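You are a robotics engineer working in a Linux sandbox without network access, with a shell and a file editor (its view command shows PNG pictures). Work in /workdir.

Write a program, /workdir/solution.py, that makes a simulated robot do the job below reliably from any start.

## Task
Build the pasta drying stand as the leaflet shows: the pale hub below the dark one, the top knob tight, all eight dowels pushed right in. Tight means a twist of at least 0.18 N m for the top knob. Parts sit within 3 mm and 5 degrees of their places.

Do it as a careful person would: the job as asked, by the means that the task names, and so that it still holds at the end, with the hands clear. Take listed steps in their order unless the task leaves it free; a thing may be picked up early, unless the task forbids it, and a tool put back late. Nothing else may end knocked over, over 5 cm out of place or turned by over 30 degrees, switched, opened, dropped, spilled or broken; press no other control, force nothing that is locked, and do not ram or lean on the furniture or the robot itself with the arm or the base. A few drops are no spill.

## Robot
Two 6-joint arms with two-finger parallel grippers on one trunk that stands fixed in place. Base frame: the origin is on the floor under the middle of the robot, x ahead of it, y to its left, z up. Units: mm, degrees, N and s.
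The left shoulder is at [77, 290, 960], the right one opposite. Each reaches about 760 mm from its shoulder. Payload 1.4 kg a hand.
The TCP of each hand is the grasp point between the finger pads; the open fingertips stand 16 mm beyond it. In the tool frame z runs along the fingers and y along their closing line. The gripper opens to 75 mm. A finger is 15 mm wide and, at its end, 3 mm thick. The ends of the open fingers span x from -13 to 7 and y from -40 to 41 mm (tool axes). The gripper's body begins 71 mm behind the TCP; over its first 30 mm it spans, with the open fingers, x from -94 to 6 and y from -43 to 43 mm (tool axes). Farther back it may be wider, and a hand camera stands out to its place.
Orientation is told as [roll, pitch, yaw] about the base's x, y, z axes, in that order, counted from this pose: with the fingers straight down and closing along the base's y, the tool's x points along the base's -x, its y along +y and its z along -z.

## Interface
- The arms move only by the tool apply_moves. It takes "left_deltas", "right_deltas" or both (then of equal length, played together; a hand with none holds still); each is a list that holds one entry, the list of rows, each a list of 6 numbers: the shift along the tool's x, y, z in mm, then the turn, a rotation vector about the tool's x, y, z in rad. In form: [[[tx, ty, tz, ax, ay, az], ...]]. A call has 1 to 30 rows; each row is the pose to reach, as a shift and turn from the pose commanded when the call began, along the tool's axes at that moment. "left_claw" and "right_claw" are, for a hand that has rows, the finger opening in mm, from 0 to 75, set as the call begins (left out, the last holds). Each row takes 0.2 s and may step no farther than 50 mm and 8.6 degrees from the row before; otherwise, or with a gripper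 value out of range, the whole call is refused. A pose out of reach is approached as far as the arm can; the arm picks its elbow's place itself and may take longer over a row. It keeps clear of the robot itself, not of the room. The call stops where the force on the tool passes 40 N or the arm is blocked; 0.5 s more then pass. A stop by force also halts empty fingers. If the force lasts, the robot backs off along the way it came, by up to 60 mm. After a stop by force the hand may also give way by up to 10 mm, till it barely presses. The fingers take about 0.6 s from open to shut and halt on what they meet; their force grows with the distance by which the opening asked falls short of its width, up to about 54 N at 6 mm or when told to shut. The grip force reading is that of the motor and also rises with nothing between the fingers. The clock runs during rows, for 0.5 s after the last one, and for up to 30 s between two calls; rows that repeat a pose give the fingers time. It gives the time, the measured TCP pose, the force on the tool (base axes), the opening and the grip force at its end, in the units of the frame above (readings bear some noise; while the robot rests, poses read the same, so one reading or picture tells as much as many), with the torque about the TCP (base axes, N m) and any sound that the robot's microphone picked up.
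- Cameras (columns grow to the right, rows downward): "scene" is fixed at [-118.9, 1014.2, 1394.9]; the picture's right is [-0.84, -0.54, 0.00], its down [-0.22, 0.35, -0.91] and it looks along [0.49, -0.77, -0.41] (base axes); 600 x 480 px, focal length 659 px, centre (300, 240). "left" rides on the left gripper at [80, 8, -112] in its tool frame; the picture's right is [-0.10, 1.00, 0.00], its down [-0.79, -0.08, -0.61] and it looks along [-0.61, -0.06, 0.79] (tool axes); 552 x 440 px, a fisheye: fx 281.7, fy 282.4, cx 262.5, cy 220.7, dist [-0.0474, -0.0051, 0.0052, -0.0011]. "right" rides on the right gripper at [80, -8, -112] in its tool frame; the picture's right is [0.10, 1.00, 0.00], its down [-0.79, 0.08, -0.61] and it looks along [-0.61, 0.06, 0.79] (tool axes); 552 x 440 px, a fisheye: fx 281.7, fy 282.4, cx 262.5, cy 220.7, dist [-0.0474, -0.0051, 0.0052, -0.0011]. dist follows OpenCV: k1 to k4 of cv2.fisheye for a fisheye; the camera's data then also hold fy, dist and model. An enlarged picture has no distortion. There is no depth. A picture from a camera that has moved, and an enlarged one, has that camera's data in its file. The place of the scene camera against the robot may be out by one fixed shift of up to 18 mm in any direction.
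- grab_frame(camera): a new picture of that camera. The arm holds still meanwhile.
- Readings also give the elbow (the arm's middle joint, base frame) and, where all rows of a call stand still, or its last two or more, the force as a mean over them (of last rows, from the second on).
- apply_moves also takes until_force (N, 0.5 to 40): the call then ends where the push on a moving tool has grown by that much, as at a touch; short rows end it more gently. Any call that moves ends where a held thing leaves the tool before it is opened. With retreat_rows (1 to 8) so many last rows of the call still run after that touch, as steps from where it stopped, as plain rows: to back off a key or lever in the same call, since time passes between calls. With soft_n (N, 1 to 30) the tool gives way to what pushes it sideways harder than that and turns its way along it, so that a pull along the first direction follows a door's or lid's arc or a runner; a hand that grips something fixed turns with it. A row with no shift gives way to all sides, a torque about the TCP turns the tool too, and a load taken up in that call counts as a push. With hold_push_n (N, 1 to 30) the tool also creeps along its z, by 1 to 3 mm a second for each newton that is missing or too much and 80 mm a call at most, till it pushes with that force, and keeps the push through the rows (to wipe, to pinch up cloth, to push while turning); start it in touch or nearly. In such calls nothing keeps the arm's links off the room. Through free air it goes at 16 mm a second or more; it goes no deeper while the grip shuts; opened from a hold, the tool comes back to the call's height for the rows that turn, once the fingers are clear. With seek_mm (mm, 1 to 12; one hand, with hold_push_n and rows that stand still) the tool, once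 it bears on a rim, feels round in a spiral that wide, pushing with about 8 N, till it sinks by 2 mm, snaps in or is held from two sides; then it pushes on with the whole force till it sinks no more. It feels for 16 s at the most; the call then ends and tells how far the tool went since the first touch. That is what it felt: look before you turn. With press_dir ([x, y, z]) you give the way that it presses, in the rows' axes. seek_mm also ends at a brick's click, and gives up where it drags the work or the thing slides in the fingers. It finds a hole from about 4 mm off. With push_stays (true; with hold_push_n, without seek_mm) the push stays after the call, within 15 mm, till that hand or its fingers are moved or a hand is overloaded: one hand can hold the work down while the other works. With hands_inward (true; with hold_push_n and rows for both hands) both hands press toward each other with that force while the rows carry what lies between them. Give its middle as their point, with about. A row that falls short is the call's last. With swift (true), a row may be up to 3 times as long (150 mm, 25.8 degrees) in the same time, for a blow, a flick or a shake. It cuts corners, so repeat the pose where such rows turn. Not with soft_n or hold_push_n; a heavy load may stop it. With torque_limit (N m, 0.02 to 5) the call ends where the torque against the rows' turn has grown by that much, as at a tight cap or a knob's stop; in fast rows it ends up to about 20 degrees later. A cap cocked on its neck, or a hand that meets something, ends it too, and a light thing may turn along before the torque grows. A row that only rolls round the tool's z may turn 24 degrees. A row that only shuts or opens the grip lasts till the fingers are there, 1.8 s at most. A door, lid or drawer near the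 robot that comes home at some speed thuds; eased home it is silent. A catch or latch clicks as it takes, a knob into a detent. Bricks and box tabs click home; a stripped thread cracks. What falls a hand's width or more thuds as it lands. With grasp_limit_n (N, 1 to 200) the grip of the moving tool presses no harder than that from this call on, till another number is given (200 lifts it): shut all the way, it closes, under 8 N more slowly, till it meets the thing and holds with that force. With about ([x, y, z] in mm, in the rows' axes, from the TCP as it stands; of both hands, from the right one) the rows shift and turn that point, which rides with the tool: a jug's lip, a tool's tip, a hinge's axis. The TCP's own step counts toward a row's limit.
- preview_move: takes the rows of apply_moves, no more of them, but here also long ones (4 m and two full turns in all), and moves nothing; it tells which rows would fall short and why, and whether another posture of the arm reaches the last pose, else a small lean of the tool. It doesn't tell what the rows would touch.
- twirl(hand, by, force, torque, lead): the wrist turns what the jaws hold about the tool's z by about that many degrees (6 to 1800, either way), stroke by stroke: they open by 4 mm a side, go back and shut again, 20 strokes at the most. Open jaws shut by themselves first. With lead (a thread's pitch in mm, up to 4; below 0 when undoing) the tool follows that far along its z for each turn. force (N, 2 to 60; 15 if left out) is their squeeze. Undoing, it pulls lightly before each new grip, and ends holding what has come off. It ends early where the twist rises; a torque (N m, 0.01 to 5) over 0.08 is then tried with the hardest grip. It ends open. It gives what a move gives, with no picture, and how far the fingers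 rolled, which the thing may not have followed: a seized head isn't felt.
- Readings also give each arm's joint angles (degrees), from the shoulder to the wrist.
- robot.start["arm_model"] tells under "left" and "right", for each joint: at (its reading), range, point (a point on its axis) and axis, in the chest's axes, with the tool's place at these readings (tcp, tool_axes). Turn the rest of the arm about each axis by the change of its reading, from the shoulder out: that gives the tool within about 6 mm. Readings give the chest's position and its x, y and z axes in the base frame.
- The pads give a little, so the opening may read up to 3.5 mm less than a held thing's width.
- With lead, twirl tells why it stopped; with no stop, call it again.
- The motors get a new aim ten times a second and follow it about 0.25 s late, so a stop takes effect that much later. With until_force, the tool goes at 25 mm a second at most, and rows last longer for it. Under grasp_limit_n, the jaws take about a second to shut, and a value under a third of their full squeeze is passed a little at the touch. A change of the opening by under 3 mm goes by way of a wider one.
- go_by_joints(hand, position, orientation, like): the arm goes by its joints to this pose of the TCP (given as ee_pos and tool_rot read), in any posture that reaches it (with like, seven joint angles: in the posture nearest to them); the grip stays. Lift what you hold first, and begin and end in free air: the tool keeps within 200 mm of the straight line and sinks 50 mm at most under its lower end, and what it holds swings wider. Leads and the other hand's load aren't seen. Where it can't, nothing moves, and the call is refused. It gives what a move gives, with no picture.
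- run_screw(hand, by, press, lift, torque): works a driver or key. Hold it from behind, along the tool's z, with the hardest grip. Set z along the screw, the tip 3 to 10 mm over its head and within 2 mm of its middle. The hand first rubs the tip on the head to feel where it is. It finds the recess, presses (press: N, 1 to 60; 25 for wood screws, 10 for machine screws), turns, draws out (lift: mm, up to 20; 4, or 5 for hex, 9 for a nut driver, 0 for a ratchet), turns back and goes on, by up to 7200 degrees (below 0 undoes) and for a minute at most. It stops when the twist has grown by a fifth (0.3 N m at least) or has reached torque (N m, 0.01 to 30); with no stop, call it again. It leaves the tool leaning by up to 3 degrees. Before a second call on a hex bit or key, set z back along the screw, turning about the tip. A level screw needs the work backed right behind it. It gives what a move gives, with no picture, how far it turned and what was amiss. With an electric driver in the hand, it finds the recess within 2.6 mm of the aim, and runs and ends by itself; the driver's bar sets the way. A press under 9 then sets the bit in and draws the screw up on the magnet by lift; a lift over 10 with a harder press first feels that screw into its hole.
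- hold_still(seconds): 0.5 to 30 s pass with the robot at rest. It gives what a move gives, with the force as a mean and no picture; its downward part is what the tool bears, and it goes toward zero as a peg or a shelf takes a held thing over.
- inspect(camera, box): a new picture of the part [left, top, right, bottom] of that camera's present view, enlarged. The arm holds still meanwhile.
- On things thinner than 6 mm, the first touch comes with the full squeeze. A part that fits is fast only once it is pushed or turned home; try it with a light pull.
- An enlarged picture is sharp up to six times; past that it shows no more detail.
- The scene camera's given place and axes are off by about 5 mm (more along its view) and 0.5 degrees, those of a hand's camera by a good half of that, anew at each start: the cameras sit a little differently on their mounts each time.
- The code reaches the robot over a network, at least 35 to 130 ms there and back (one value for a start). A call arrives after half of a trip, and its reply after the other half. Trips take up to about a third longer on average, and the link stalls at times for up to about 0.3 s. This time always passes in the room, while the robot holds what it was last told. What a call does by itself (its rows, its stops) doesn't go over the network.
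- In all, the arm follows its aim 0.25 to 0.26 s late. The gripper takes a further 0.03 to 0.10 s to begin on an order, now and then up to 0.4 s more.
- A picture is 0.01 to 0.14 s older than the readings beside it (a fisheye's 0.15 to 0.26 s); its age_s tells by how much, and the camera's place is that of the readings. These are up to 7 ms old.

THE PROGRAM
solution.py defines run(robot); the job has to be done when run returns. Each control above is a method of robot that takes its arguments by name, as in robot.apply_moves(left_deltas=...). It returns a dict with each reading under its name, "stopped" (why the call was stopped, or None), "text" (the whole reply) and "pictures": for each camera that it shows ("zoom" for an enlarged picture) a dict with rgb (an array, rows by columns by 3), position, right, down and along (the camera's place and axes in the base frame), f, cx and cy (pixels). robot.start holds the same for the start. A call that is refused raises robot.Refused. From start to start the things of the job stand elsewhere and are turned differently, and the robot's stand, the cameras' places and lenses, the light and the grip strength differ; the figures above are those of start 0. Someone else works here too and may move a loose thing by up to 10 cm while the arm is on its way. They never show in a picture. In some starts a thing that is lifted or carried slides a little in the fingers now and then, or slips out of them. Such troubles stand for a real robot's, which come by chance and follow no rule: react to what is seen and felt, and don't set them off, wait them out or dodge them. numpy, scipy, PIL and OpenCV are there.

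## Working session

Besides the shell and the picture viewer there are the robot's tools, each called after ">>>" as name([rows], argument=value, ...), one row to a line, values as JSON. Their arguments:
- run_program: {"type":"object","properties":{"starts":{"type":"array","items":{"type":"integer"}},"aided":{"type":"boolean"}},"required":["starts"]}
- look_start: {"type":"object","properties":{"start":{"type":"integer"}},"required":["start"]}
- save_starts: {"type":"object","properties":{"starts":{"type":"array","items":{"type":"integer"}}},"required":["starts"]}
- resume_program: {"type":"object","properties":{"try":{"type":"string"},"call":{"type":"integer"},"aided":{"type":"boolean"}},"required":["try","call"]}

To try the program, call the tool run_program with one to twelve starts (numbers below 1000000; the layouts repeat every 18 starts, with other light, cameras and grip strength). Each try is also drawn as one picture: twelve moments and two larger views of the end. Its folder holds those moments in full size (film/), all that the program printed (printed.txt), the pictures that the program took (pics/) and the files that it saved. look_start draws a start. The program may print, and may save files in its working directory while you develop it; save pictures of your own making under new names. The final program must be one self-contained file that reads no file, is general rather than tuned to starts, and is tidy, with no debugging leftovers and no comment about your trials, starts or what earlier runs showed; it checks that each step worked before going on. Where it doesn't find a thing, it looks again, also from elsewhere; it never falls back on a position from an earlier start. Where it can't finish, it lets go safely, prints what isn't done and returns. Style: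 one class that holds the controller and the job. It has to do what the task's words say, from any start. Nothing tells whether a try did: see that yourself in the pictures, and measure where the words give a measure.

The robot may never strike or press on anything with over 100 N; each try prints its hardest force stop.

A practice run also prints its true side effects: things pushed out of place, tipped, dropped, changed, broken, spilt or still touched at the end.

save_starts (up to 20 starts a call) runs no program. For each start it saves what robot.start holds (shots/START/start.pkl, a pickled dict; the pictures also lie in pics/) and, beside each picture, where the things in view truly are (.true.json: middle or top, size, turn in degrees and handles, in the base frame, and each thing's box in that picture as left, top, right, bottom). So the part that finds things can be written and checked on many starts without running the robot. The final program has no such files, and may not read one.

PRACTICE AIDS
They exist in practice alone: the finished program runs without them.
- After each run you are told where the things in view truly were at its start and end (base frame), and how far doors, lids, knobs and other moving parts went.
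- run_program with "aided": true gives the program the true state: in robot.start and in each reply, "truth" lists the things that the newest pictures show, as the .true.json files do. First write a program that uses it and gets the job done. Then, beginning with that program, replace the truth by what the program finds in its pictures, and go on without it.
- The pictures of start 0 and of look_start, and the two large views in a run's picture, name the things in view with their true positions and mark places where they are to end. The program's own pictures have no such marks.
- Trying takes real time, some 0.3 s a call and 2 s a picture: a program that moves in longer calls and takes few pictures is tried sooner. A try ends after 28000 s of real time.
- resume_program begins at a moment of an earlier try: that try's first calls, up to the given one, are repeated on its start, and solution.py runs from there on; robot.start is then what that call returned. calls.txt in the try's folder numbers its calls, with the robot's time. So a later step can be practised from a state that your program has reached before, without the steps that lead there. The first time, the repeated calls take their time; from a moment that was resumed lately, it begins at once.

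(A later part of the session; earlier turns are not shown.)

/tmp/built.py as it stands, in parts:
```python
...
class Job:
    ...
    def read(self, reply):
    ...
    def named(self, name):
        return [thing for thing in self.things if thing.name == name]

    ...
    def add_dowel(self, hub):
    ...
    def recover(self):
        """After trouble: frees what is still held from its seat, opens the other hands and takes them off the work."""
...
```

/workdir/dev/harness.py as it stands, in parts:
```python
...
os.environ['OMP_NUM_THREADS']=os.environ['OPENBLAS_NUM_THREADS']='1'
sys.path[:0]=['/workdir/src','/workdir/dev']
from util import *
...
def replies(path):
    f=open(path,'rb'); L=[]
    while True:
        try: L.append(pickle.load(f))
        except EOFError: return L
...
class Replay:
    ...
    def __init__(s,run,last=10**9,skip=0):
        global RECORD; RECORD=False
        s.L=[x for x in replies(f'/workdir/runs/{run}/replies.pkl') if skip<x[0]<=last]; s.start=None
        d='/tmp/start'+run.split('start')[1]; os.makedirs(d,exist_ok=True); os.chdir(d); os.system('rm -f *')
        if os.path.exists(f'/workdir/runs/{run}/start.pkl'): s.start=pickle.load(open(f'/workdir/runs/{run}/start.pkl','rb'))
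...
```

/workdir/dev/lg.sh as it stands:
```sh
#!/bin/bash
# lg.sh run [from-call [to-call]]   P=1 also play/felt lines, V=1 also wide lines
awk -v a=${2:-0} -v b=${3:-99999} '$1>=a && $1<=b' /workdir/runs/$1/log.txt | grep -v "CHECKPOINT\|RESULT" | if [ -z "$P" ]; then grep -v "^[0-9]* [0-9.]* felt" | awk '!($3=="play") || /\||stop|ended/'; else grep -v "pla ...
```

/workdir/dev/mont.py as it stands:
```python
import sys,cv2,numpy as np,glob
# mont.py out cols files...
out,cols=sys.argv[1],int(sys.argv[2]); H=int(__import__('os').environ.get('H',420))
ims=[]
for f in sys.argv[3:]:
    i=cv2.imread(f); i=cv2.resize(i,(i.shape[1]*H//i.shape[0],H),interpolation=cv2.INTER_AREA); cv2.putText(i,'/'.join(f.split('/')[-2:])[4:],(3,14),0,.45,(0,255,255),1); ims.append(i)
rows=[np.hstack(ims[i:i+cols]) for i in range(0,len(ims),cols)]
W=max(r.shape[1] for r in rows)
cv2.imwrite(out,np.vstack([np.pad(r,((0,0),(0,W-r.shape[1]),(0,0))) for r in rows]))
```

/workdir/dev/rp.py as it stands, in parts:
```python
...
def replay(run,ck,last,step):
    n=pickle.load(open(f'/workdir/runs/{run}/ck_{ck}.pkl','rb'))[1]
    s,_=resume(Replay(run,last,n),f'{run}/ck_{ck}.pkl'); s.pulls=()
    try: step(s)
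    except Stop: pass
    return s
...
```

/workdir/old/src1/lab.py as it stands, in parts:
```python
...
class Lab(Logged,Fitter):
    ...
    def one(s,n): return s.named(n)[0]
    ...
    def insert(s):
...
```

```bash
cd /workdir; V=1 W=150 bash dev/lg.sh 038_start5 1300 1372 | head -70
```

```text
1301 wide l:kno84 l:spa95 l:pos83 l:blo96 l:dow54 l:dow100 l:dow100 l:dow100 l:dow87 l:dow79 l:foo92 l:dis87 l:rod61 l:dar92 l:pal95 MISSED cross
1303 look l:dow96 l:dar92 l:kno88 l:spa97 l:pos100 l:dow100 l:dow100 l:dow99 l:dow91 l:foo100 l:dis92 l:pal99 r:dow99 r:dar95 r:kno77 r:spa91 r:pos74 
1303 gauge [11.2 0.1 0. 0.]
1303 SEEN [-0.4 0.3 -16.3 1.1 3.7 -0.0] foot [387.5 -56.2]
1303 SITS [0.3 0.3 0.0 1.1 -0. -0.0]
1303 DONE add_dowel dark cpu 195 04:23
1303 face [inf 2.9 2.2 2.0 2.0 1.8 1.8 1.8 2.0 2.0 2.0 2.0 2.2 2.8 inf inf inf inf inf inf inf inf inf inf]
1307 stroke 89 False [0.0, -0.0, 0.1]
1310 wide r:kno77 r:spa95 r:pos71 r:dow99 r:dow95 r:dow100 r:dow79 r:dow86 r:dow99 r:dow88 r:foo100 r:cro98 r:dis97 r:rod81 r:dar89 r:pal92
1311 look r:kno70 r:spa93 r:dow100 r:dow100 r:dow100 r:dow93 r:dow97 r:dis99 r:dar94 r:pal94
1311 stand [389.5 -54.0 -24.3] knob [0.0 0.0 265.4]
1311 face [1.3 1.8 1.9 2.2 2.1 2.0 2.1 2.5 4.4 inf inf inf inf inf inf inf inf inf inf 3.5 3. 2.8 2.7 2.8]
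1316 wide MISSED dowel
1317 identify dowel [508. 456.] dowel False [0.4 0.3]
1317 question dowel [579.3 470.1] bare True found False
1317 TROUBLE the dowel lies otherwise than it did Blocked < add_dowel take_dowel pick
1320 face [1.3 1.8 1.9 2.2 2.1 2.0 2.1 2.5 4.4 inf inf inf inf inf inf inf inf inf inf 3.5 3. 2.8 2.7 2.8]
1323 wide r:kno94 r:spa95 r:pos83 r:dow89 r:dow95 r:dow98 r:dow91 r:dow99 r:dow90 r:dow93 r:foo96 r:cro94 r:dis99 r:rod78 r:dar88 r:pal91
1324 look r:kno99 r:spa96 r:dow100 r:dow100 r:dow100 r:dow98 r:dow96 r:dis99 r:dar93 r:pal98
1324 stand [389.3 -53.8 -24.4] knob [0.0 0.0 265.4]
1331 wide 
1332 identify dowel [430. 681.] dowel False [0.5 0.5 0.4]
1335 wide l:dow91 l:cro76 MISSED foot
1336 identify dowel [511. 507.] dowel False [0.4 0.4 0.3]
1337 identify dowel [502. 402.] dowel False [0.3 0.2 0.2]
1338 identify dowel [487. 495.] dowel False [0.3 0.3]
1341 wide 
1342 identify dowel [532. 411.] dowel False [0.5 0.5 0.2]
1343 identify dowel [493. 411.] dowel False [0.2 0.2]
1344 identify dowel [349. 477.] dowel False [0.3 0.2 0.2]
1345 identify dowel [370. 387.] dowel False [0.5 0.4]
1348 wide l:dow81 l:dow94 l:foo82 l:cro69
1351 wide l:pos96 l:dow98 l:dow77 l:dow95 l:foo75 l:cro90 l:rod88 MISSED dowel
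1352 identify dowel [499. 501.] dowel False [0.5 0.4 0.3]
1355 wide l:pos69 l:dow53 l:dow92 l:dow93 l:foo71 l:cro83 l:rod90
1356 identify dowel [511. 507.] dowel False [0.5 0.4 0.3]
1357 identify dowel [532. 408.] dowel False [0.2 0.2 0.2]
1358 identify dowel [346. 468.] dowel False [0.5 0.4 0.4]
1359 identify dowel [493. 402.] dowel False [0.2 0.1]
1360 identify dowel [481. 495.] dowel False [0.3 0.2]
1363 wide l:kno94 l:spa85 l:pos75 l:dow96 l:dow100 l:dow94 l:dow78 l:dow97 l:foo72 l:cro85 l:dis97 l:rod95 l:dar95 l:pal90
1366 wide l:kno81 l:spa93 l:pos83 l:blo87 l:dow100 l:dow100 l:dow66 l:dow54 l:dow92 l:dow94 l:foo93 l:cro97 l:dis91 l:dar98 l:pal96
1367 identify dowel [343. 462.] dowel False [0.5 0.5 0.5]
1370 wide l:kno87 l:spa84 l:pos77 l:blo76 l:dow99 l:dow90 l:dow84 l:dow95 l:foo86 l:cro98 l:dis95 l:dar88 l:pal93
1371 identify dowel [499. 390.] dowel False [0.4 0.4 0.3]
1371 TROUBLE a dowel is not to be found Blocked < add_dowel take_dowel
```

```bash
cd /workdir; H=400 python3 dev/mont.py v/a.jpg 3 runs/038_start5/z1341.jpg runs/038_start5/z1345id.jpg runs/038_start5/z1344id.jpg runs/038_start5/z1316.jpg runs/038_start2/z1538.jpg runs/038_start2/z1542*.jpg 2>&1 | tail -1; V=1 W=150 bash dev/lg.sh 038_start2 1515 1542 | tail -22; V=1 W=120 bash dev/lg.sh 038_start2 1145 1163 | tail -12; sed -n '/def spot/,/^    def shadow\|^class /p' src/c_vision.py | head -80; grep -n "def " src/c_vision.py
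```

```text
AttributeError: 'NoneType' object has no attribute 'shape'
1516 wide r:spa87 r:dow81 r:dow89 r:dow80 r:kno97 r:dis98 r:pal79 r:dar89 r:cro100 r:dow92 r:dow94 r:dow91 r:dow98
1517 look r:kno98 r:spa93 r:dow100 r:dow93 r:dis98 r:pal100 r:dar96 r:dow100 r:dow100 r:dow98
1517 stand [447.1 -0.9 160.4] knob [0.1 0.0 265.6]
1522 wide l:spa97 l:dow76 l:dow98 l:dow93 l:kno75 l:dis96 l:blo85 l:rod84 l:foo84 l:pal93 l:dar94 l:pos84 l:cro99 l:dow82 l:dow63 l:dow74 l:dow91
1523 identify dowel [595. 357.] dowel False [0.5 0.5 0.5]
1526 wide l:dow97 l:foo92 l:pos92 l:dow100 l:dow100 MISSED cross
1527 identify dowel [589. 453.] dowel False [0.5 0.5 0.4]
1528 identify dowel [616. 369.] dowel False [0.3 0.3 0.3]
1531 wide l:spa96 l:dow86 l:dow91 l:dow97 l:kno92 l:dis95 l:rod76 l:foo93 l:pal93 l:dar90 l:pos94 l:cro86 l:dow90 l:dow96
1532 identify dowel [454. 450.] dowel False [0.6 0.5 0.5]
1533 identify dowel [631. 372.] dowel False [0.4 0.2 0.2]
1534 identify dowel [598. 366.] dowel False [0.2 0.2]
1537 wide l:dow79 l:dow84 l:kno85 l:blo82 l:rod84 l:foo67 l:pos100 l:cro97 l:dow100
1538 identify dowel [445. 435.] dowel True [0.6 0.6 0.5]
1541 wide l:dow98 l:cro91 MISSED dowel
1542 identify dowel [454. 453.] dowel False [0.9 0.6 0.5]
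1542 question dowel [446. 438.7] bare True found False
1542 TROUBLE the dowel lies otherwise than it did Blocked < add_dowel take_dowel pick
1149 stand [447.0 -3.0 -111.3] knob [0.1 0.1 265.5]
1149 face [1.2 1.7 2.1 2.1 2.0 1.9 2. 1.9 2.3 2.5 2.2 2.2 2.1 2.8 inf inf inf inf inf 13.2 3.3 2.8 2.7 2.7]
1155 wide MISSED dowel dowel
1156 identify dowel [601. 417.] dowel False [0.6 0.6]
1156 question dowel [689.2 430.0] bare False found False
1157 identify dowel [601. 417.] dowel False [0.6 0.6]
1157 question dowel [689.1 429.5] bare False found False
1158 wide MISSED dowel dowel
1159 look MISSED dowel
1160 wide MISSED dowel dowel
1161 look MISSED dowel
1161 TROUBLE the dowel is not where it was Blocked < add_dowel take_dowel pick examine
    def spot(self, shape, rest, hidden):
        """Scores and places on the table where a shape in a resting pose would explain a patch of its colours.

        What shows in the hidden cells of the map speaks neither for nor against a place."""
        patch = np.min([np.max([likeness(rgb, INDEX[colour]) for colour in rest.colours], 0) * inside
                        for rgb, inside in map(self.from_above, TABLE + np.array(rest.heights))], 0).astype(np.float32)
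        patch[hidden] = 0
        if (patch > 0.3).sum() < 15:
            return []
        size = int(np.linalg.norm(carry(rest.pose, np.vstack(shape.corners))[:, :2], axis=1).max() / CELL) + 5
        x, y, width, height = cv2.boundingRect(cv2.dilate((patch > 0.3).astype(np.uint8), np.ones((size, size))))
        patch, hidden = (cells[y:y + height, x:x + width].astype(np.float32) for cells in (patch, hidden))
        scores, yaws = [], np.arange(0, rest.symmetry, 5) - rest.symmetry // 2
        for yaw in yaws:
            inside = footprint(shape, rot("z", yaw) @ rest.pose, (2 * size + 1,) * 2, [-size * CELL] * 2)
            ring = cv2.dilate(inside, np.ones((7, 7))) - cv2.dilate(inside, np.ones((3, 3)))
            scores.append(sum(cv2.filter2D(cells, -1, kernel, borderType=cv2.BORDER_CONSTANT) for cells, kernel in (
                (patch, inside / inside.sum() - ring / ring.sum()), (hidden, 0.25 * inside / inside.sum()))))
        best, turn, found = np.max(scores, 0), np.argmax(scores, 0), []
        while len(found) < 3 and best.max() > 0.45:
            i, j = np.unravel_index(best.argmax(), best.shape)
            found.append((best.max(), shift(MAP_X[i + y], MAP_Y[j + x], TABLE) @ rot("z", yaws[turn[i, j]]) @ rest.pose))
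            taken = footprint(shape, found[-1][1], best.shape, [MAP_X[y], MAP_Y[x]])
            best[cv2.dilate(taken, np.ones((9, 9))) > 0] = 0
        return found

    def shadow(self, body, height):
13:    def __init__(self, name, local=EYE, parent=None):
17:    def world(self):
20:    def chain(self):
23:    def slopes(self):
26:    def nudge(self, step):
36:    def __init__(self, hand):
46:    def outlook(self, x, y, z, yaw, tilt):
51:    def first_doubt(self):
58:    def true_pose(self, q):
64:    def joints_for(self, tool):
72:    def slopes(self):
77:    def nudge(self, step):
85:    def __init__(self):
88:    def enlist(self, body, doubt):
94:    def save(self):
97:    def load(self, saved):
102:    def slopes(self, body, seen_from=None):
111:    def doubt(self, body, seen_from=None, at=EYE):
116:    def loosen(self, body, doubt, at=EYE):
120:    def reset(self, body, parent, local, doubt):
125:    def hang(self, body, parent):
132:    def unsettle(self, arm, degrees):
136:    def follow(self, arm, reading, joints):
148:    def nudge(self, step):
153:    def tell(self, body, parent, local, doubt):
161:    def align(self, pairs, blockers):
178:    def fit(self, pairs, blockers, reaches):
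206:    def __init__(self, view, body, blockers, reach):
214:    def equations(self, moved, width):
219:    def slack(self):
225:    def met(self):
228:    def share(self, kind=0):
231:    def mark(self):
236:    def weakest(self, outline):
251:def camera_pose(picture):
259:    def __init__(self, picture, camera, gains=np.ones(3)):
267:    def project(self, points):
276:    def slopes(self, points):
280:    def pixels(self, world_points):
283:    def contains(self, pixels, border=2.0):
289:    def level(self, level):
294:    def sample(self, pixels, level=0):
298:    def from_above(self, height):
303:    def white_balance(self):
311:    def edges(self, body, blockers, limit=500):
328:    def measure(self, edges, reach):
362:    def on_table(self, body, blockers):
370:    def bare(self, body, blockers):
381:    def best_shift(self, points, side, colour, expected):
406:    def spot(self, shape, rest, hidden):
432:    def shadow(self, body, height):
439:def paint(solids, size=(len(MAP_X), len(MAP_Y)), origin=(MAP_X[0], MAP_Y[0])):
448:def footprint(shape, at, *window):
```

View /workdir/v/a.jpg

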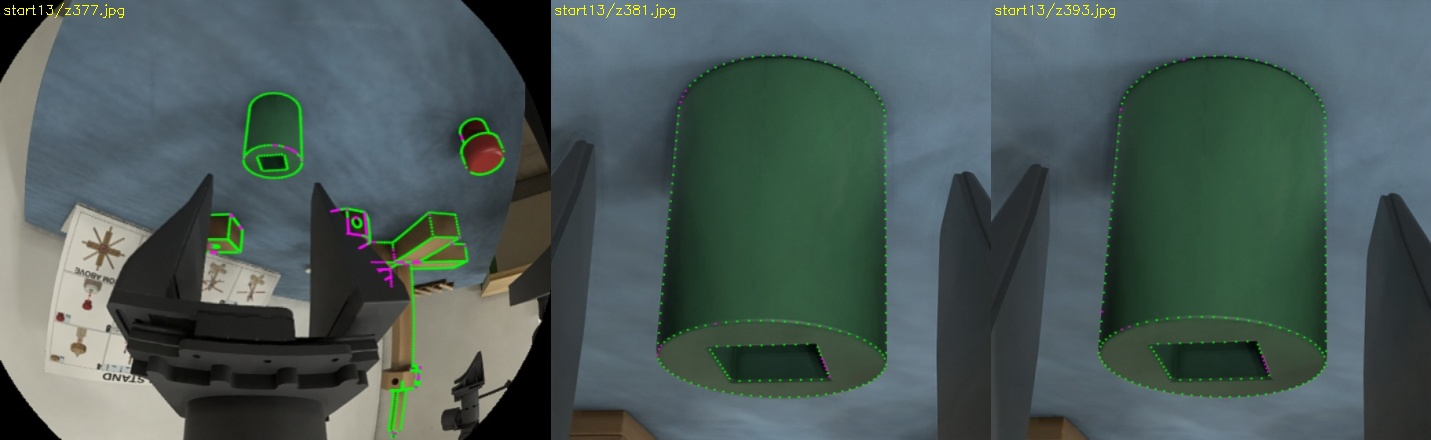

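```bash
cd /workdir; H=400 python3 dev/mont.py v/a.jpg 3 runs/038_start5/z1341.jpg runs/038_start5/z1345id.jpg runs/038_start5/z1344id.jpg runs/038_start5/z1316.jpg runs/038_start2/z1541.jpg runs/038_start2/z1531.jpg 2>&1 | tail -1; sed -n 160,248p src/c_vision.py; sed -n 298,380p src/c_vision.py; sed -n 430,450p src/c_vision.py
```

```text
    def align(self, pairs, blockers):
        """Searches each view for its body's patch of colour in turn; each find narrows the search for the next."""
        cov = self.cov
        for view, body in sorted(pairs, key=lambda pair: SEARCH_ORDER.index(pair[1].name)):
            points, _, side, colour, kind = view.edges(body, blockers, 150)
            points, side, colour = points[kind == 0], side[kind == 0], colour[kind == 0]
            if len(points) < 10:
                continue
            middle = points.mean(0)
            to_middle = adjoint(inv(view.camera.world @ shift(*middle)) @ body.world)[:3]
            slopes = view.slopes(middle[None])[0] @ to_middle @ self.slopes(body, view.camera)
            expected = slopes @ cov @ slopes.T
            if found := view.best_shift(points, side, colour, expected):
                gain = cov @ slopes.T @ np.linalg.inv(expected + found[1])
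                self.nudge(gain @ found[0])
                cov = cov - gain @ slopes @ cov

    def fit(self, pairs, blockers, reaches):
        """Moves the belief until the edges of the bodies lie on those in their views. Gives the Sightings."""
        total, sightings, gain = np.zeros(len(self.cov)), [], None
        for reach in reaches:
            sightings = [s for view, body in pairs if (s := Sighting(view, body, blockers, reach)).count > 5]
            if not sightings:
                return []
            slopes = np.vstack([self.slopes(s.body, s.view.camera) for s in sightings])
            prior = slopes @ self.cov @ slopes.T + block_diag(*[s.slack() for s in sightings])
            now = moved = slopes @ total
            for width in (4, 3, 2, 2, 2):
                normal, pull = zip(*(s.equations(m, width) for s, m in zip(sightings, (moved - now).reshape(-1, 6))))
                normal = block_diag(*normal)
                gain = np.linalg.inv(np.eye(len(prior)) + normal @ prior)
                force = gain @ (np.concatenate(pull) + normal @ now)
                moved = prior @ force
            step = self.cov @ slopes.T @ force - total
            self.nudge(step)
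            total += step
        cross = self.cov @ slopes.T
        self.cov = self.cov - cross @ gain @ normal @ cross.T
        self.cov = (self.cov + self.cov.T) / 2
        return sightings


class Sighting:
    """How far the edges in one view lie from where a body's edges are expected."""

    def __init__(self, view, body, blockers, reach):
        self.view, self.body, self.edges = view, body, view.edges(body, blockers)
        points, self.kind, self.count = self.edges[0], self.edges[4], len(self.edges[0])
        if self.count > 5:
            self.offset, self.weight, normal, self.scale, self.plain = view.measure(self.edges, reach)
            self.slopes = np.c_[normal, np.cross(points, normal)] @ adjoint(inv(view.camera.world) @ body.world)
            self.noise = np.hypot(np.hypot(0.12, 0.35 / self.scale), reach / 8)

    def equations(self, moved, width):
        self.left = self.offset - self.slopes @ moved
        weight = self.weight / (1 + (self.left / (width * self.noise)) ** 2) ** 2 / (12 * self.noise ** 2)
        return (self.slopes.T * weight) @ self.slopes, (self.slopes.T * weight) @ self.offset

    def slack(self):
        """What lens and shape leave open however many edge points are measured."""
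        middle = inv(self.body.world) @ self.view.camera.world @ shift(*self.edges[0].mean(0))
        slopes = adjoint(middle) * spread(np.hypot(0.05, 0.15 / np.median(self.scale)), 0.06)
        return slopes @ slopes.T

    def met(self):
        return (np.abs(self.left) < np.hypot(0.35, 0.8 / self.scale)) & (self.weight > 0.1)

    def share(self, kind=0):
        return self.met()[self.kind == kind].sum() / max((self.kind == kind).sum(), 1)

    def mark(self):
        """How well the body is borne out; an edge that is not seen against its own colour does not count against it."""
        weakest = self.weakest((self.kind == 0) & (self.met() | ~self.plain))
        return min(self.share() - 0.2 * (self.body.name in BARS), weakest + 0.1)

    def weakest(self, outline):
        """The share of an outline that is met on its least met side."""
        normal, met = self.slopes[outline, :3], self.met()[outline]
        ray = unit(carry(inv(self.body.world) @ self.view.camera.world, [0, 0, 0]))
        normal = unit(normal - dot(normal, ray)[:, None] * ray)
        slack = np.eye(3) * 0.7 + np.outer(ray, ray) * len(normal)
        return np.linalg.eigvals(np.linalg.solve(normal.T @ normal + slack, normal[met].T @ normal[met] + slack)).real.min()


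# ---------------------------------------------------------------- pictures

CELL = 3.0
MAP_X, MAP_Y = np.arange(130, 880, CELL), np.arange(-690, 690, CELL)
    def from_above(self, height):
        """The picture laid out on the map of the table at a height, and where it has something to show."""
        pixels = self.pixels(np.transpose(grid(MAP_X, MAP_Y, height))).reshape(len(MAP_X), len(MAP_Y), 2)
        return self.sample(pixels), self.contains(pixels)

    def white_balance(self):
        """Gains that give the table its known colour, or None if too little of it shows."""
        rgb, inside = self.from_above(TABLE)
        rgb = rgb[inside & (rgb[..., 2] > 1.1 * rgb[..., 0]) & (rgb[..., 2] > 45)]
        if len(rgb) < 500:
            return None
        return TABLE_RGB / np.median(rgb, 0)

    def edges(self, body, blockers, limit=500):
        """The body's edge points that the view should show, in the camera's axes."""
        to_camera = inv(self.camera.world) @ body.world
        eye = inv(to_camera)[:3, 3]
        points, tangent, side, colour, kind = body.shape.outline(eye)
        seen = carry(to_camera, points)
        sharp = np.linalg.norm(seen, axis=1) < self.focal[0] * (1.8 if body.name == "dowel" else 2.6)
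        keep = np.flatnonzero((seen[:, 2] > 20) & sharp & self.contains(self.project(seen)))
        keep = keep[(np.arange(len(keep)) % (len(keep) // limit + 1) == 0) | (kind[keep] == 2)]
        lifted = points + unit(eye - points) * 0.6 + side * 0.15
        for other in [body] + [b for b in blockers if b is not body]:
            if len(keep):
                m = inv(other.world) @ body.world
                keep = keep[~other.shape.hides(carry(m, lifted[keep]), carry(m, eye))]
        turn = to_camera[:3, :3].T
        return seen[keep], tangent[keep] @ turn, side[keep] @ turn, colour[keep], kind[keep]

    def measure(self, edges, reach):
        """Looks across each edge point for the edge in the picture, within about `reach` mm.

        Gives how far off it lies (mm), its weight, the direction of that offset, the pixels per mm and whether
        both sides have the body's colour."""
        points, tangent, side, colour, kind = edges
        here, slopes, crease = self.project(points), self.slopes(points), kind == 1
        along = unit(np.einsum("nij,nj->ni", slopes, tangent))
        across = np.c_[-along[:, 1], along[:, 0]]
        gradient = np.einsum("ni,nij->nj", across, slopes)
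        flip = np.where(dot(gradient, side) < 0, -1, 1)[:, None]
        across, gradient = across * flip, gradient * flip
        scale = np.linalg.norm(gradient, axis=1)
        stride = max(np.median(scale) * reach / 9, 0.7)
        level = int(np.clip(np.log2(stride / 0.9), 0, 4))
        steps = np.arange(-14, 15) * stride
        line = here[:, None] + steps[:, None] * across[:, None]
        profile = sum(self.sample(line + along[:, None] * k * 1.5 * 2 ** level, level) for k in (-1, 0, 1)) / 3
        rise = np.linalg.norm(profile[:, 2:] - profile[:, :-2], axis=2)
        contrast = rise / (profile[:, 1:-1].mean(2) + 20)
        before, mid, after = rise[:, 1:-3], rise[:, 2:-2], rise[:, 3:-1]
        peak = (mid >= before) & (mid > after) & self.contains(line[:, 3:-3])
        bend = np.minimum(before + after - 2 * mid, -1e-6)
        offset = (steps[3:-3] + stride * np.clip((before - after) / (2 * bend), -0.5, 0.5)) / scale[:, None]
        like, deep = (likeness(rgb, colour[:, None]) for rgb in (
            profile, self.sample(line[:, :-6] - (1.6 * scale[:, None] * across)[:, None], level)))
        inner = np.max([like[:, :-6], like[:, 1:-5], 0.5 * deep], 0)
        inner = np.where(crease[:, None], inner * np.maximum(like[:, 6:], like[:, 5:-1]), inner)
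        strength = np.sqrt(np.clip((contrast[:, 2:-2] - 0.03) / 0.2, 0, 1)) * inner * peak
        span = np.maximum(reach, 2.5 / scale)
        best = np.arange(len(points)), (strength * np.exp(-(offset / span[:, None]) ** 2 * 1.5)).argmax(1)
        plain = np.minimum(like[:, 10:13].max(1), like[:, 17:21].mean(1)) > 0.4
        return offset[best], strength[best] * np.where(crease, 0.5, 1), gradient / scale[:, None], scale, plain

    def on_table(self, body, blockers):
        """The share of a body's outline that has the table behind it."""
        points, _, side, _, kind = self.edges(body, blockers)
        if not (kind == 0).any():
            return 0.0
        outside = self.project((points + side * (2 + points[:, 2:] / 150))[kind == 0])
        return np.mean(likeness(self.sample(outside[:, None]), INDEX["table"]) > 0.2)

    def bare(self, body, blockers):
        """Whether the table shows where a body should be."""
        points, eye = carry(body.world, body.shape.balls[:, :3]), self.camera.world[:3, 3]
        for other in blockers:
            if other is not body and len(points):
                back = inv(other.world)
                points = points[~other.shape.hides(carry(back, points), carry(back, eye))]
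        pixels = self.pixels(points)
        pixels = pixels[self.contains(pixels)]
        return len(pixels) > 0 and np.mean(likeness(self.sample(pixels[:, None]), INDEX["table"]) > 0.3) > 0.6

        return found

    def shadow(self, body, height):
        """The cells of the map at a height that a body hides."""
        eye = self.camera.world[:3, 3]
        rays = [carry(body.world, corners) - eye for corners in body.shape.corners]
        return paint([eye + ray * (eye[2] - TABLE - height) / np.maximum(-ray[:, 2:], 15) for ray in rays])


def paint(solids, size=(len(MAP_X), len(MAP_Y)), origin=(MAP_X[0], MAP_Y[0])):
    """The cells of a map that lie under convex solids, each given by its corners."""
    cells = np.zeros(size, np.float32)
    for corners in solids:
        outline = (corners[:, :2] - origin)[:, ::-1] / CELL
        cv2.fillConvexPoly(cells, cv2.convexHull(np.rint(outline * 16).astype(np.int32)), 1.0, shift=4)
    return cells


def footprint(shape, at, *window):
    return paint([carry(at, corners) for corners in shape.corners], *window)
```

View /workdir/v/a.jpg

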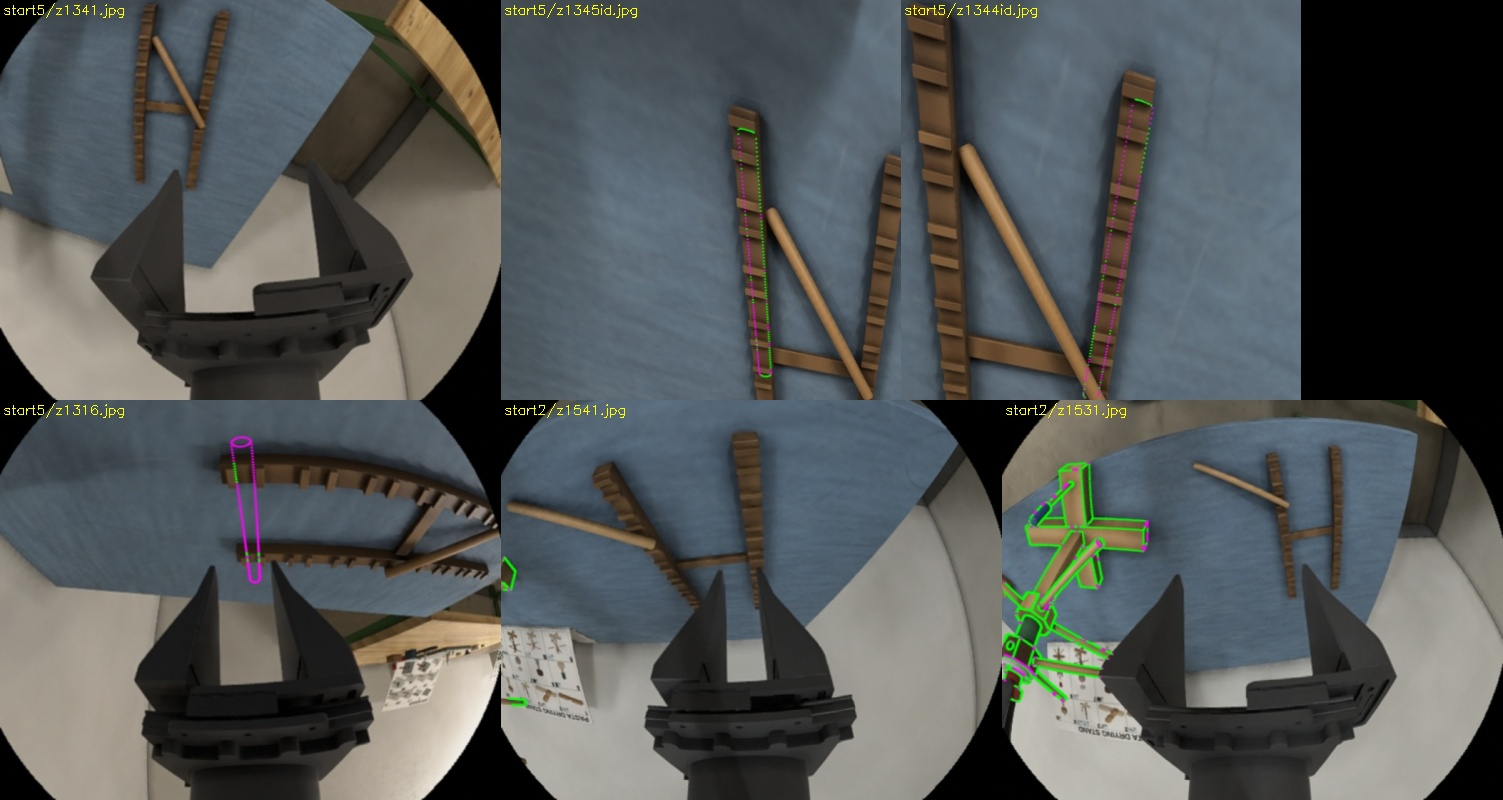

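```bash
cd /workdir; H=400 python3 dev/mont.py v/a.jpg 3 runs/038_start2/z1155.jpg runs/038_start2/z1156id.jpg runs/038_start2/z1159.jpg 2>&1 | tail -1;  W=120 bash dev/lg.sh 038_start2 1162 1240 | grep -v "look\|face" | head -30; cat dev/rp.py
```

```text
1168 stand [446.6 -2.1 -111.2] knob [0.1 0.1 265.5]
1176 identify dowel [595. 378.] dowel False [0.5 0.4 0.3]
1177 identify dowel [634. 477.] dowel False [0.4 0.3 0.3]
1178 identify dowel [595. 378.] dowel False [0.5 0.4 0.3]
1179 identify dowel [634. 477.] dowel False [0.3 0.3 0.3]
1183 identify dowel [586. 453.] dowel False [0.5 0.4]
1184 identify dowel [595. 363.] dowel False [0.3 0.3]
1185 identify dowel [520. 159.] dowel True [0.9 0.8]
1186 identify dowel [541. 405.] dowel False [0.3 0.3 0.3]
1187 identify dowel [658. 378.] dowel False [0.2 0.2]
1191 identify dowel [613. 372.] dowel False [0.3 0.2 0.2]
1192 identify dowel [601. 468.] dowel False [0.5 0.5 0.3]
1196 identify dowel [451. 444.] dowel False [0.6 0.5 0.5]
1197 identify dowel [595. 366.] dowel False [0.3 0.3 0.2]
1201 identify dowel [631. 372.] dowel False [0.5 0.5 0.5]
1202 identify dowel [592. 378.] dowel False [0.4 0.3]
1203 identify dowel [463. 357.] dowel False [0.4 0.4 0.4]
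1207 identify dowel [586. 450.] dowel False [0.5 0.5]
1208 identify dowel [592. 357.] dowel False [0.5 0.5 0.4]
1212 identify dowel [457. 453.] dowel False [0.4 0.4 0.4]
1213 identify dowel [595. 369.] dowel False [0.3 0.3 0.2]
1214 identify dowel [538. 459.] dowel False [0.3 0.2]
1218 identify dowel [445. 435.] dowel False [0.6 0.5 0.4]
1219 identify dowel [589. 357.] dowel False [0.5 0.5 0.4]
1232 pick error dowel [-0.6 1.4 -1.6 -0.3 -0.1 0.0]
1237 held error [-4.2 0.1 -2.1 0.3 1.5 -0.4]
"""replay(run, checkpoint, last call, step...) -> the job as it stood at that call"""
from lab import *
import h_job
def replay(run,ck,last,step):
    n=pickle.load(open(f'/workdir/runs/{run}/ck_{ck}.pkl','rb'))[1]
    s,_=resume(Replay(run,last,n),f'{run}/ck_{ck}.pkl'); s.pulls=()
    try: step(s)
    except Stop: pass
    return s
def marks(s,views,bodies):
    saved=s.belief.save(); pairs=[(v,b) for v in views for b in bodies if (v.edges(b,s.blockers(),100)[4]==0).sum()>8]
    s.belief.align(pairs,s.blockers()); s.sightings=s.belief.fit(pairs,s.blockers(),(5,3.5,2.2,1.4,1))
    for g in s.sightings: print(g.view.camera.parent.name,g.body.name,g.count,'share %.2f mark %.2f'%(g.share(),g.mark()))
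    s.snap(views,'m'); s.belief.load(saved)
```

View /workdir/v/a.jpg

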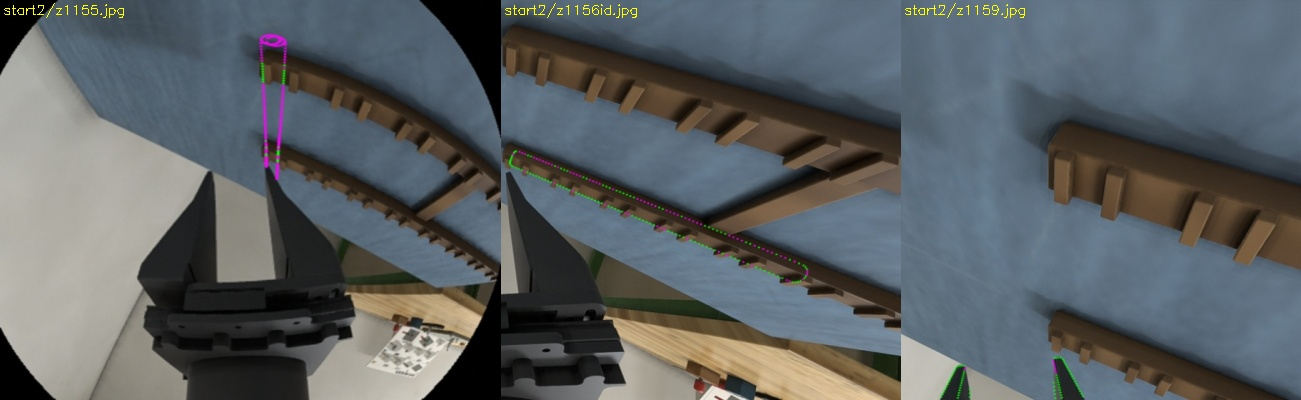

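```bash
cd /workdir; P=1 W=130 bash dev/lg.sh 038_start14 622 692 | grep "felt\|SEEN\|TROUB\|play . 30" | cut -c1-100; for k in 2 5; do P=1 W=130 bash dev/lg.sh 038_start$k $([ $k = 2 ] && echo 570 587 || echo 705 742) | grep "felt\|SEEN\|TROUB\|play . 30" | cut -c1-100; echo; done
```

```text
625 SEEN [-0.4 -0.7 9.0 -0.1 -0.0 1.6] foot [380.1 -29.5]
631 SEEN [-0.9 1.4 4.4 0.0 0.1 2.4] foot [380.1 -29.5]
637 SEEN [0.1 -1.8 4.5 -0.0 0.0 1.0] foot [380.1 -29.4]
641 SEEN [-1.3 0.4 4.8 0.1 -0.1 1.3] foot [380.1 -29.4]
642 felt [-2.6 -1.6 -2.3 -0.3 0.6 0.1]
643 play r 30 F [-1. -0. 1.] w 31.9 at [377.1 -34.3 1075.] 
643 felt [-1.3 -1.7 -2.1 -0.1 0.2 23.9]
644 felt [-1.0 -3.1 21.7 0.1 -0.1 0.0]
648 SEEN [-0.8 -4.0 21.4 0.2 -0.0 1.9] foot [380.3 -30.1]
652 SEEN [-0.2 -1.9 11.5 0.0 0.1 2.7] foot [380.2 -30.]
658 SEEN [-1.5 0.9 5.3 0.2 0.1 2.2] foot [380.3 -30.]
662 SEEN [0.5 -0.4 4.2 0.0 -0.2 1.2] foot [380.2 -29.9]
663 felt [-1.6 -2.1 -2.0 -0.4 0.3 0.1]
664 play r 30 F [-3. -2. -1.] w 31.9 at [376.2 -32.9 1075.1] 
664 felt [-1.7 -1.1 -2.0 -0.5 0.2 23.9]
665 felt [-2.5 -1.6 20.3 -0.0 -0.2 0.0]
669 SEEN [-2.4 -2.1 19.8 -0.0 0.0 2.9] foot [380.7 -29.6]
673 SEEN [-0.1 0.3 8.7 0.0 0.0 0.9] foot [380.7 -29.5]
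679 SEEN [0.1 0.6 3.3 -0.1 0.0 1.0] foot [380.6 -29.4]
680 felt [-3.5 -0.4 -7.9 -0.7 1.4 0.1]
684 SEEN [-0.1 0.4 -8.0 -0.2 0.4 4.3] foot [380.2 -30.4]
689 SEEN [-0.1 0.5 -8.0 -0.0 0.0 -16.1] foot [380.2 -30.5]
570 SEEN [0.1 -0.1 8.5 -0.1 -0.1 0.9] foot [442.4 0.7]
574 SEEN [0.3 0.2 3.2 0.0 0.3 2.8] foot [442.3 0.8]
575 felt [1.3 -1.9 -2.4 -0.1 0.1 0.1]
576 play r 30 F [-2. -1. -2.] w 32.0 at [438.2 -3.7 1069.7] 
576 felt [-3.6 -2.6 -7.7 -0.8 1.3 23.7]
580 SEEN [-0.3 -0.1 -8.0 -0.2 0.2 23.7] foot [441.3 0.2]
585 SEEN [-0.3 0.0 -8.1 0. -0.2 -17.4] foot [441.3 0.3]

707 SEEN [-0.9 -1.7 36.1 -0.4 -1.4 2.6] foot [385.6 -51.4]
711 SEEN [-1.6 -0.2 9.2 -0.1 0.0 2.1] foot [385.6 -51.5]
717 SEEN [-0.1 1.4 1.9 0.5 -0. 2.8] foot [385.6 -51.5]
723 SEEN [0.3 -1.6 3.2 0.0 -0.4 1.3] foot [385.6 -51.6]
729 SEEN [-1.7 -0.0 3.5 0.2 -0.1 1.0] foot [385.6 -51.6]
730 felt [-3.0 0.1 -2.2 0.2 0.3 0.0]
731 play r 30 F [1. -0. 1.] w 32.3 at [380.5 -58.6 1069.7] 
731 felt [-5.5 2.2 -8. 1.0 1.0 23.7]
735 SEEN [0.1 0.0 -8.0 0.2 0.2 15.9] foot [381.4 -55.8]
740 SEEN [0.1 0.1 -8.0 -0.1 0.1 -17.7] foot [381.5 -55.7]
```

```bash
cd /workdir; cat > dev/t31.py <<'EOF'
# dowel landings: aim state, felt height after land, after search, after deeper push
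import sys,re
for run in sys.argv[1:]:
    L=open(f'/workdir/runs/{run}/log.txt').read().split('\n'); on=False; out=[]; seen=None
    for i,l in enumerate(L):
        w=l.split()
        if len(w)<4: continue
        if 'DONE tighten' in l: on=True
        if 'DONE clear_hands' in l or 'PRESS' in l: on=False
        if not on: continue
        v=lambda l:[float(x) for x in re.search(r'\[([^]]*)\]',l).group(1).split()]
        if w[2]=='SEEN': seen=v(l)
        if w[2]=='felt':
            n=L[i-1].split()[4]; f=v(l)
            if n=='9' and f[2]>-13 and seen[2]>0: out.append('\n %s aim(%.1f,%.1f)'%(w[0],seen[0],seen[1]))
            out.append('%s:%.1f'%(n,f[2]))
        if w[2]=='SITS': out.append('SITS %.1f'%v(l)[2])
    print(run,*out)
EOF
python3 dev/t31.py 038_start14 038_start2 038_start5
```

```text
038_start14 
 839 aim(-0.1,0.6) 9:-4.8 7:-12.7 9:-17.6 SITS -0.2 
 902 aim(-0.7,0.8) 9:-3.6 7:-11.3 5:-16.7 9:-17.0 SITS 0.1 
 1002 aim(-0.2,-0.3) 9:-3.4 7:-10.9 5:-16.4 9:-16.8 SITS 0.2 
 1061 aim(0.8,0.6) 9:-5.6 7:-13.2 9:-16.7 SITS -0.2 
 1114 aim(0.0,1.1) 9:-2.6 30:-7.7 7:-15.2 9:-18.0 SITS -0.2 
 1167 aim(-0.2,-1.2) 9:-2.3 30:-8.6 7:-17.3 9:-17.4 SITS -0.5 
 1236 aim(0.2,1.6) 9:-1.6 30:-10.2 7:-17.6 9:-17.1 SITS -0.4 
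 1301 aim(-0.4,-0.8) 9:-1.6 30:-7.8 7:-16.4 9:-17.7 SITS 0.1
038_start2 
 720 aim(-0.7,-0.1) 9:-0.8 30:-9.1 7:-17.2 9:-16.9 SITS -0.1 
 821 aim(1.2,0.5) 9:-3.1 7:-10.3 5:-16.3 9:-16.6 SITS -0.1 
 878 aim(-0.2,0.7) 9:-3.9 7:-11.9 5:-16.1 9:-16.8 SITS 0.2 
 978 aim(0.4,-0.3) 9:-4.8 7:-13.1 9:-17.3 SITS 0.4 
 1023 aim(-0.5,0.4) 9:-6.8 7:-17.9 9:-18.6 SITS 0.0 
 1128 aim(0.0,0.3) 9:-5.2 7:-13.4 9:-17.3 SITS -0.3 
 1259 aim(-0.5,0.9) 9:-3.3 7:-11.5 5:-16.2 9:-17.6 SITS 0.5
038_start5 
 881 aim(0.0,-0.3) 9:-1.9 30:-8.3 7:-15.8 9:-16.2 SITS 0.2 
 938 aim(-0.7,0.8) 9:-3.1 7:-9.7 6:-17.4 9:-17.2 SITS 0.2 
 1004 aim(-0.5,-0.4) 9:-5.0 7:-13.3 9:-17.2 SITS 0.0 
 1058 aim(0.8,-0.1) 9:-3.0 30:-10.2 7:-16.2 9:-16.2 SITS -0.0 
 1107 aim(0.3,0.5) 9:-3.8 7:-11.6 5:-17.1 9:-17.4 SITS -0.3 
 1156 aim(-0.6,1.0) 9:-3.5 7:-12.0 9:-19.4 SITS -0.4 
 1289 aim(-0.1,0.0) 9:-1.6 30:-7.4 7:-16.8 9:-17.1 SITS 0.0
```

```bash
cd /workdir; cat > /tmp/t1.py <<'EOF'
import sys; sys.path.insert(0,'/workdir/dev')
from rp import *
import exp6
def step(s):
    s.tries=1; s.recover(); s.add_dowel(s.one('dark'))
def step2(s):
    s.tries=4; s.recover(); s.add_dowel(s.one('dark'))
for run,ck,lasts,st in (('038_start5','trouble1317',(1331,1335,1341,1355,1366,1370),step),('038_start2','trouble1510',(1522,1526,1531,1537,1541),step2)):
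    for last in lasts:
        s=replay(run,ck,last,st)
        L=[x for x in replies(f'/workdir/runs/{run}/replies.pkl') if last<=x[0]<last+6]
        pickle.dump((s,L),open(f'/tmp/st_{run}_{last}.pkl','wb')); print(run,last,[x[1] for x in L][:5],len(s.named('dowel')),flush=True)
EOF
time python3 /tmp/t1.py
```

```text
038_start5 1331 ['grab_frame', 'inspect', 'apply_moves', 'hold_still', 'grab_frame'] 7
038_start5 1335 ['grab_frame', 'inspect', 'inspect', 'inspect', 'apply_moves'] 7
038_start5 1341 ['grab_frame', 'inspect', 'inspect', 'inspect', 'inspect'] 7
038_start5 1355 ['grab_frame', 'inspect', 'inspect', 'inspect', 'inspect'] 7
038_start5 1366 ['grab_frame', 'inspect', 'apply_moves', 'hold_still', 'grab_frame'] 7
038_start5 1370 ['grab_frame', 'inspect', 'apply_moves', 'apply_moves', 'apply_moves'] 7
038_start2 1522 ['grab_frame', 'inspect', 'apply_moves', 'hold_still', 'grab_frame'] 7
038_start2 1526 ['grab_frame', 'inspect', 'inspect', 'apply_moves', 'hold_still'] 7
038_start2 1531 ['grab_frame', 'inspect', 'inspect', 'inspect', 'apply_moves'] 7
038_start2 1537 ['grab_frame', 'inspect', 'apply_moves', 'hold_still', 'grab_frame'] 7
038_start2 1541 ['grab_frame', 'inspect', 'apply_moves', 'apply_moves', 'apply_moves'] 7
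real	1m17.563s
user	1m14.848s
sys	0m2.575s
```

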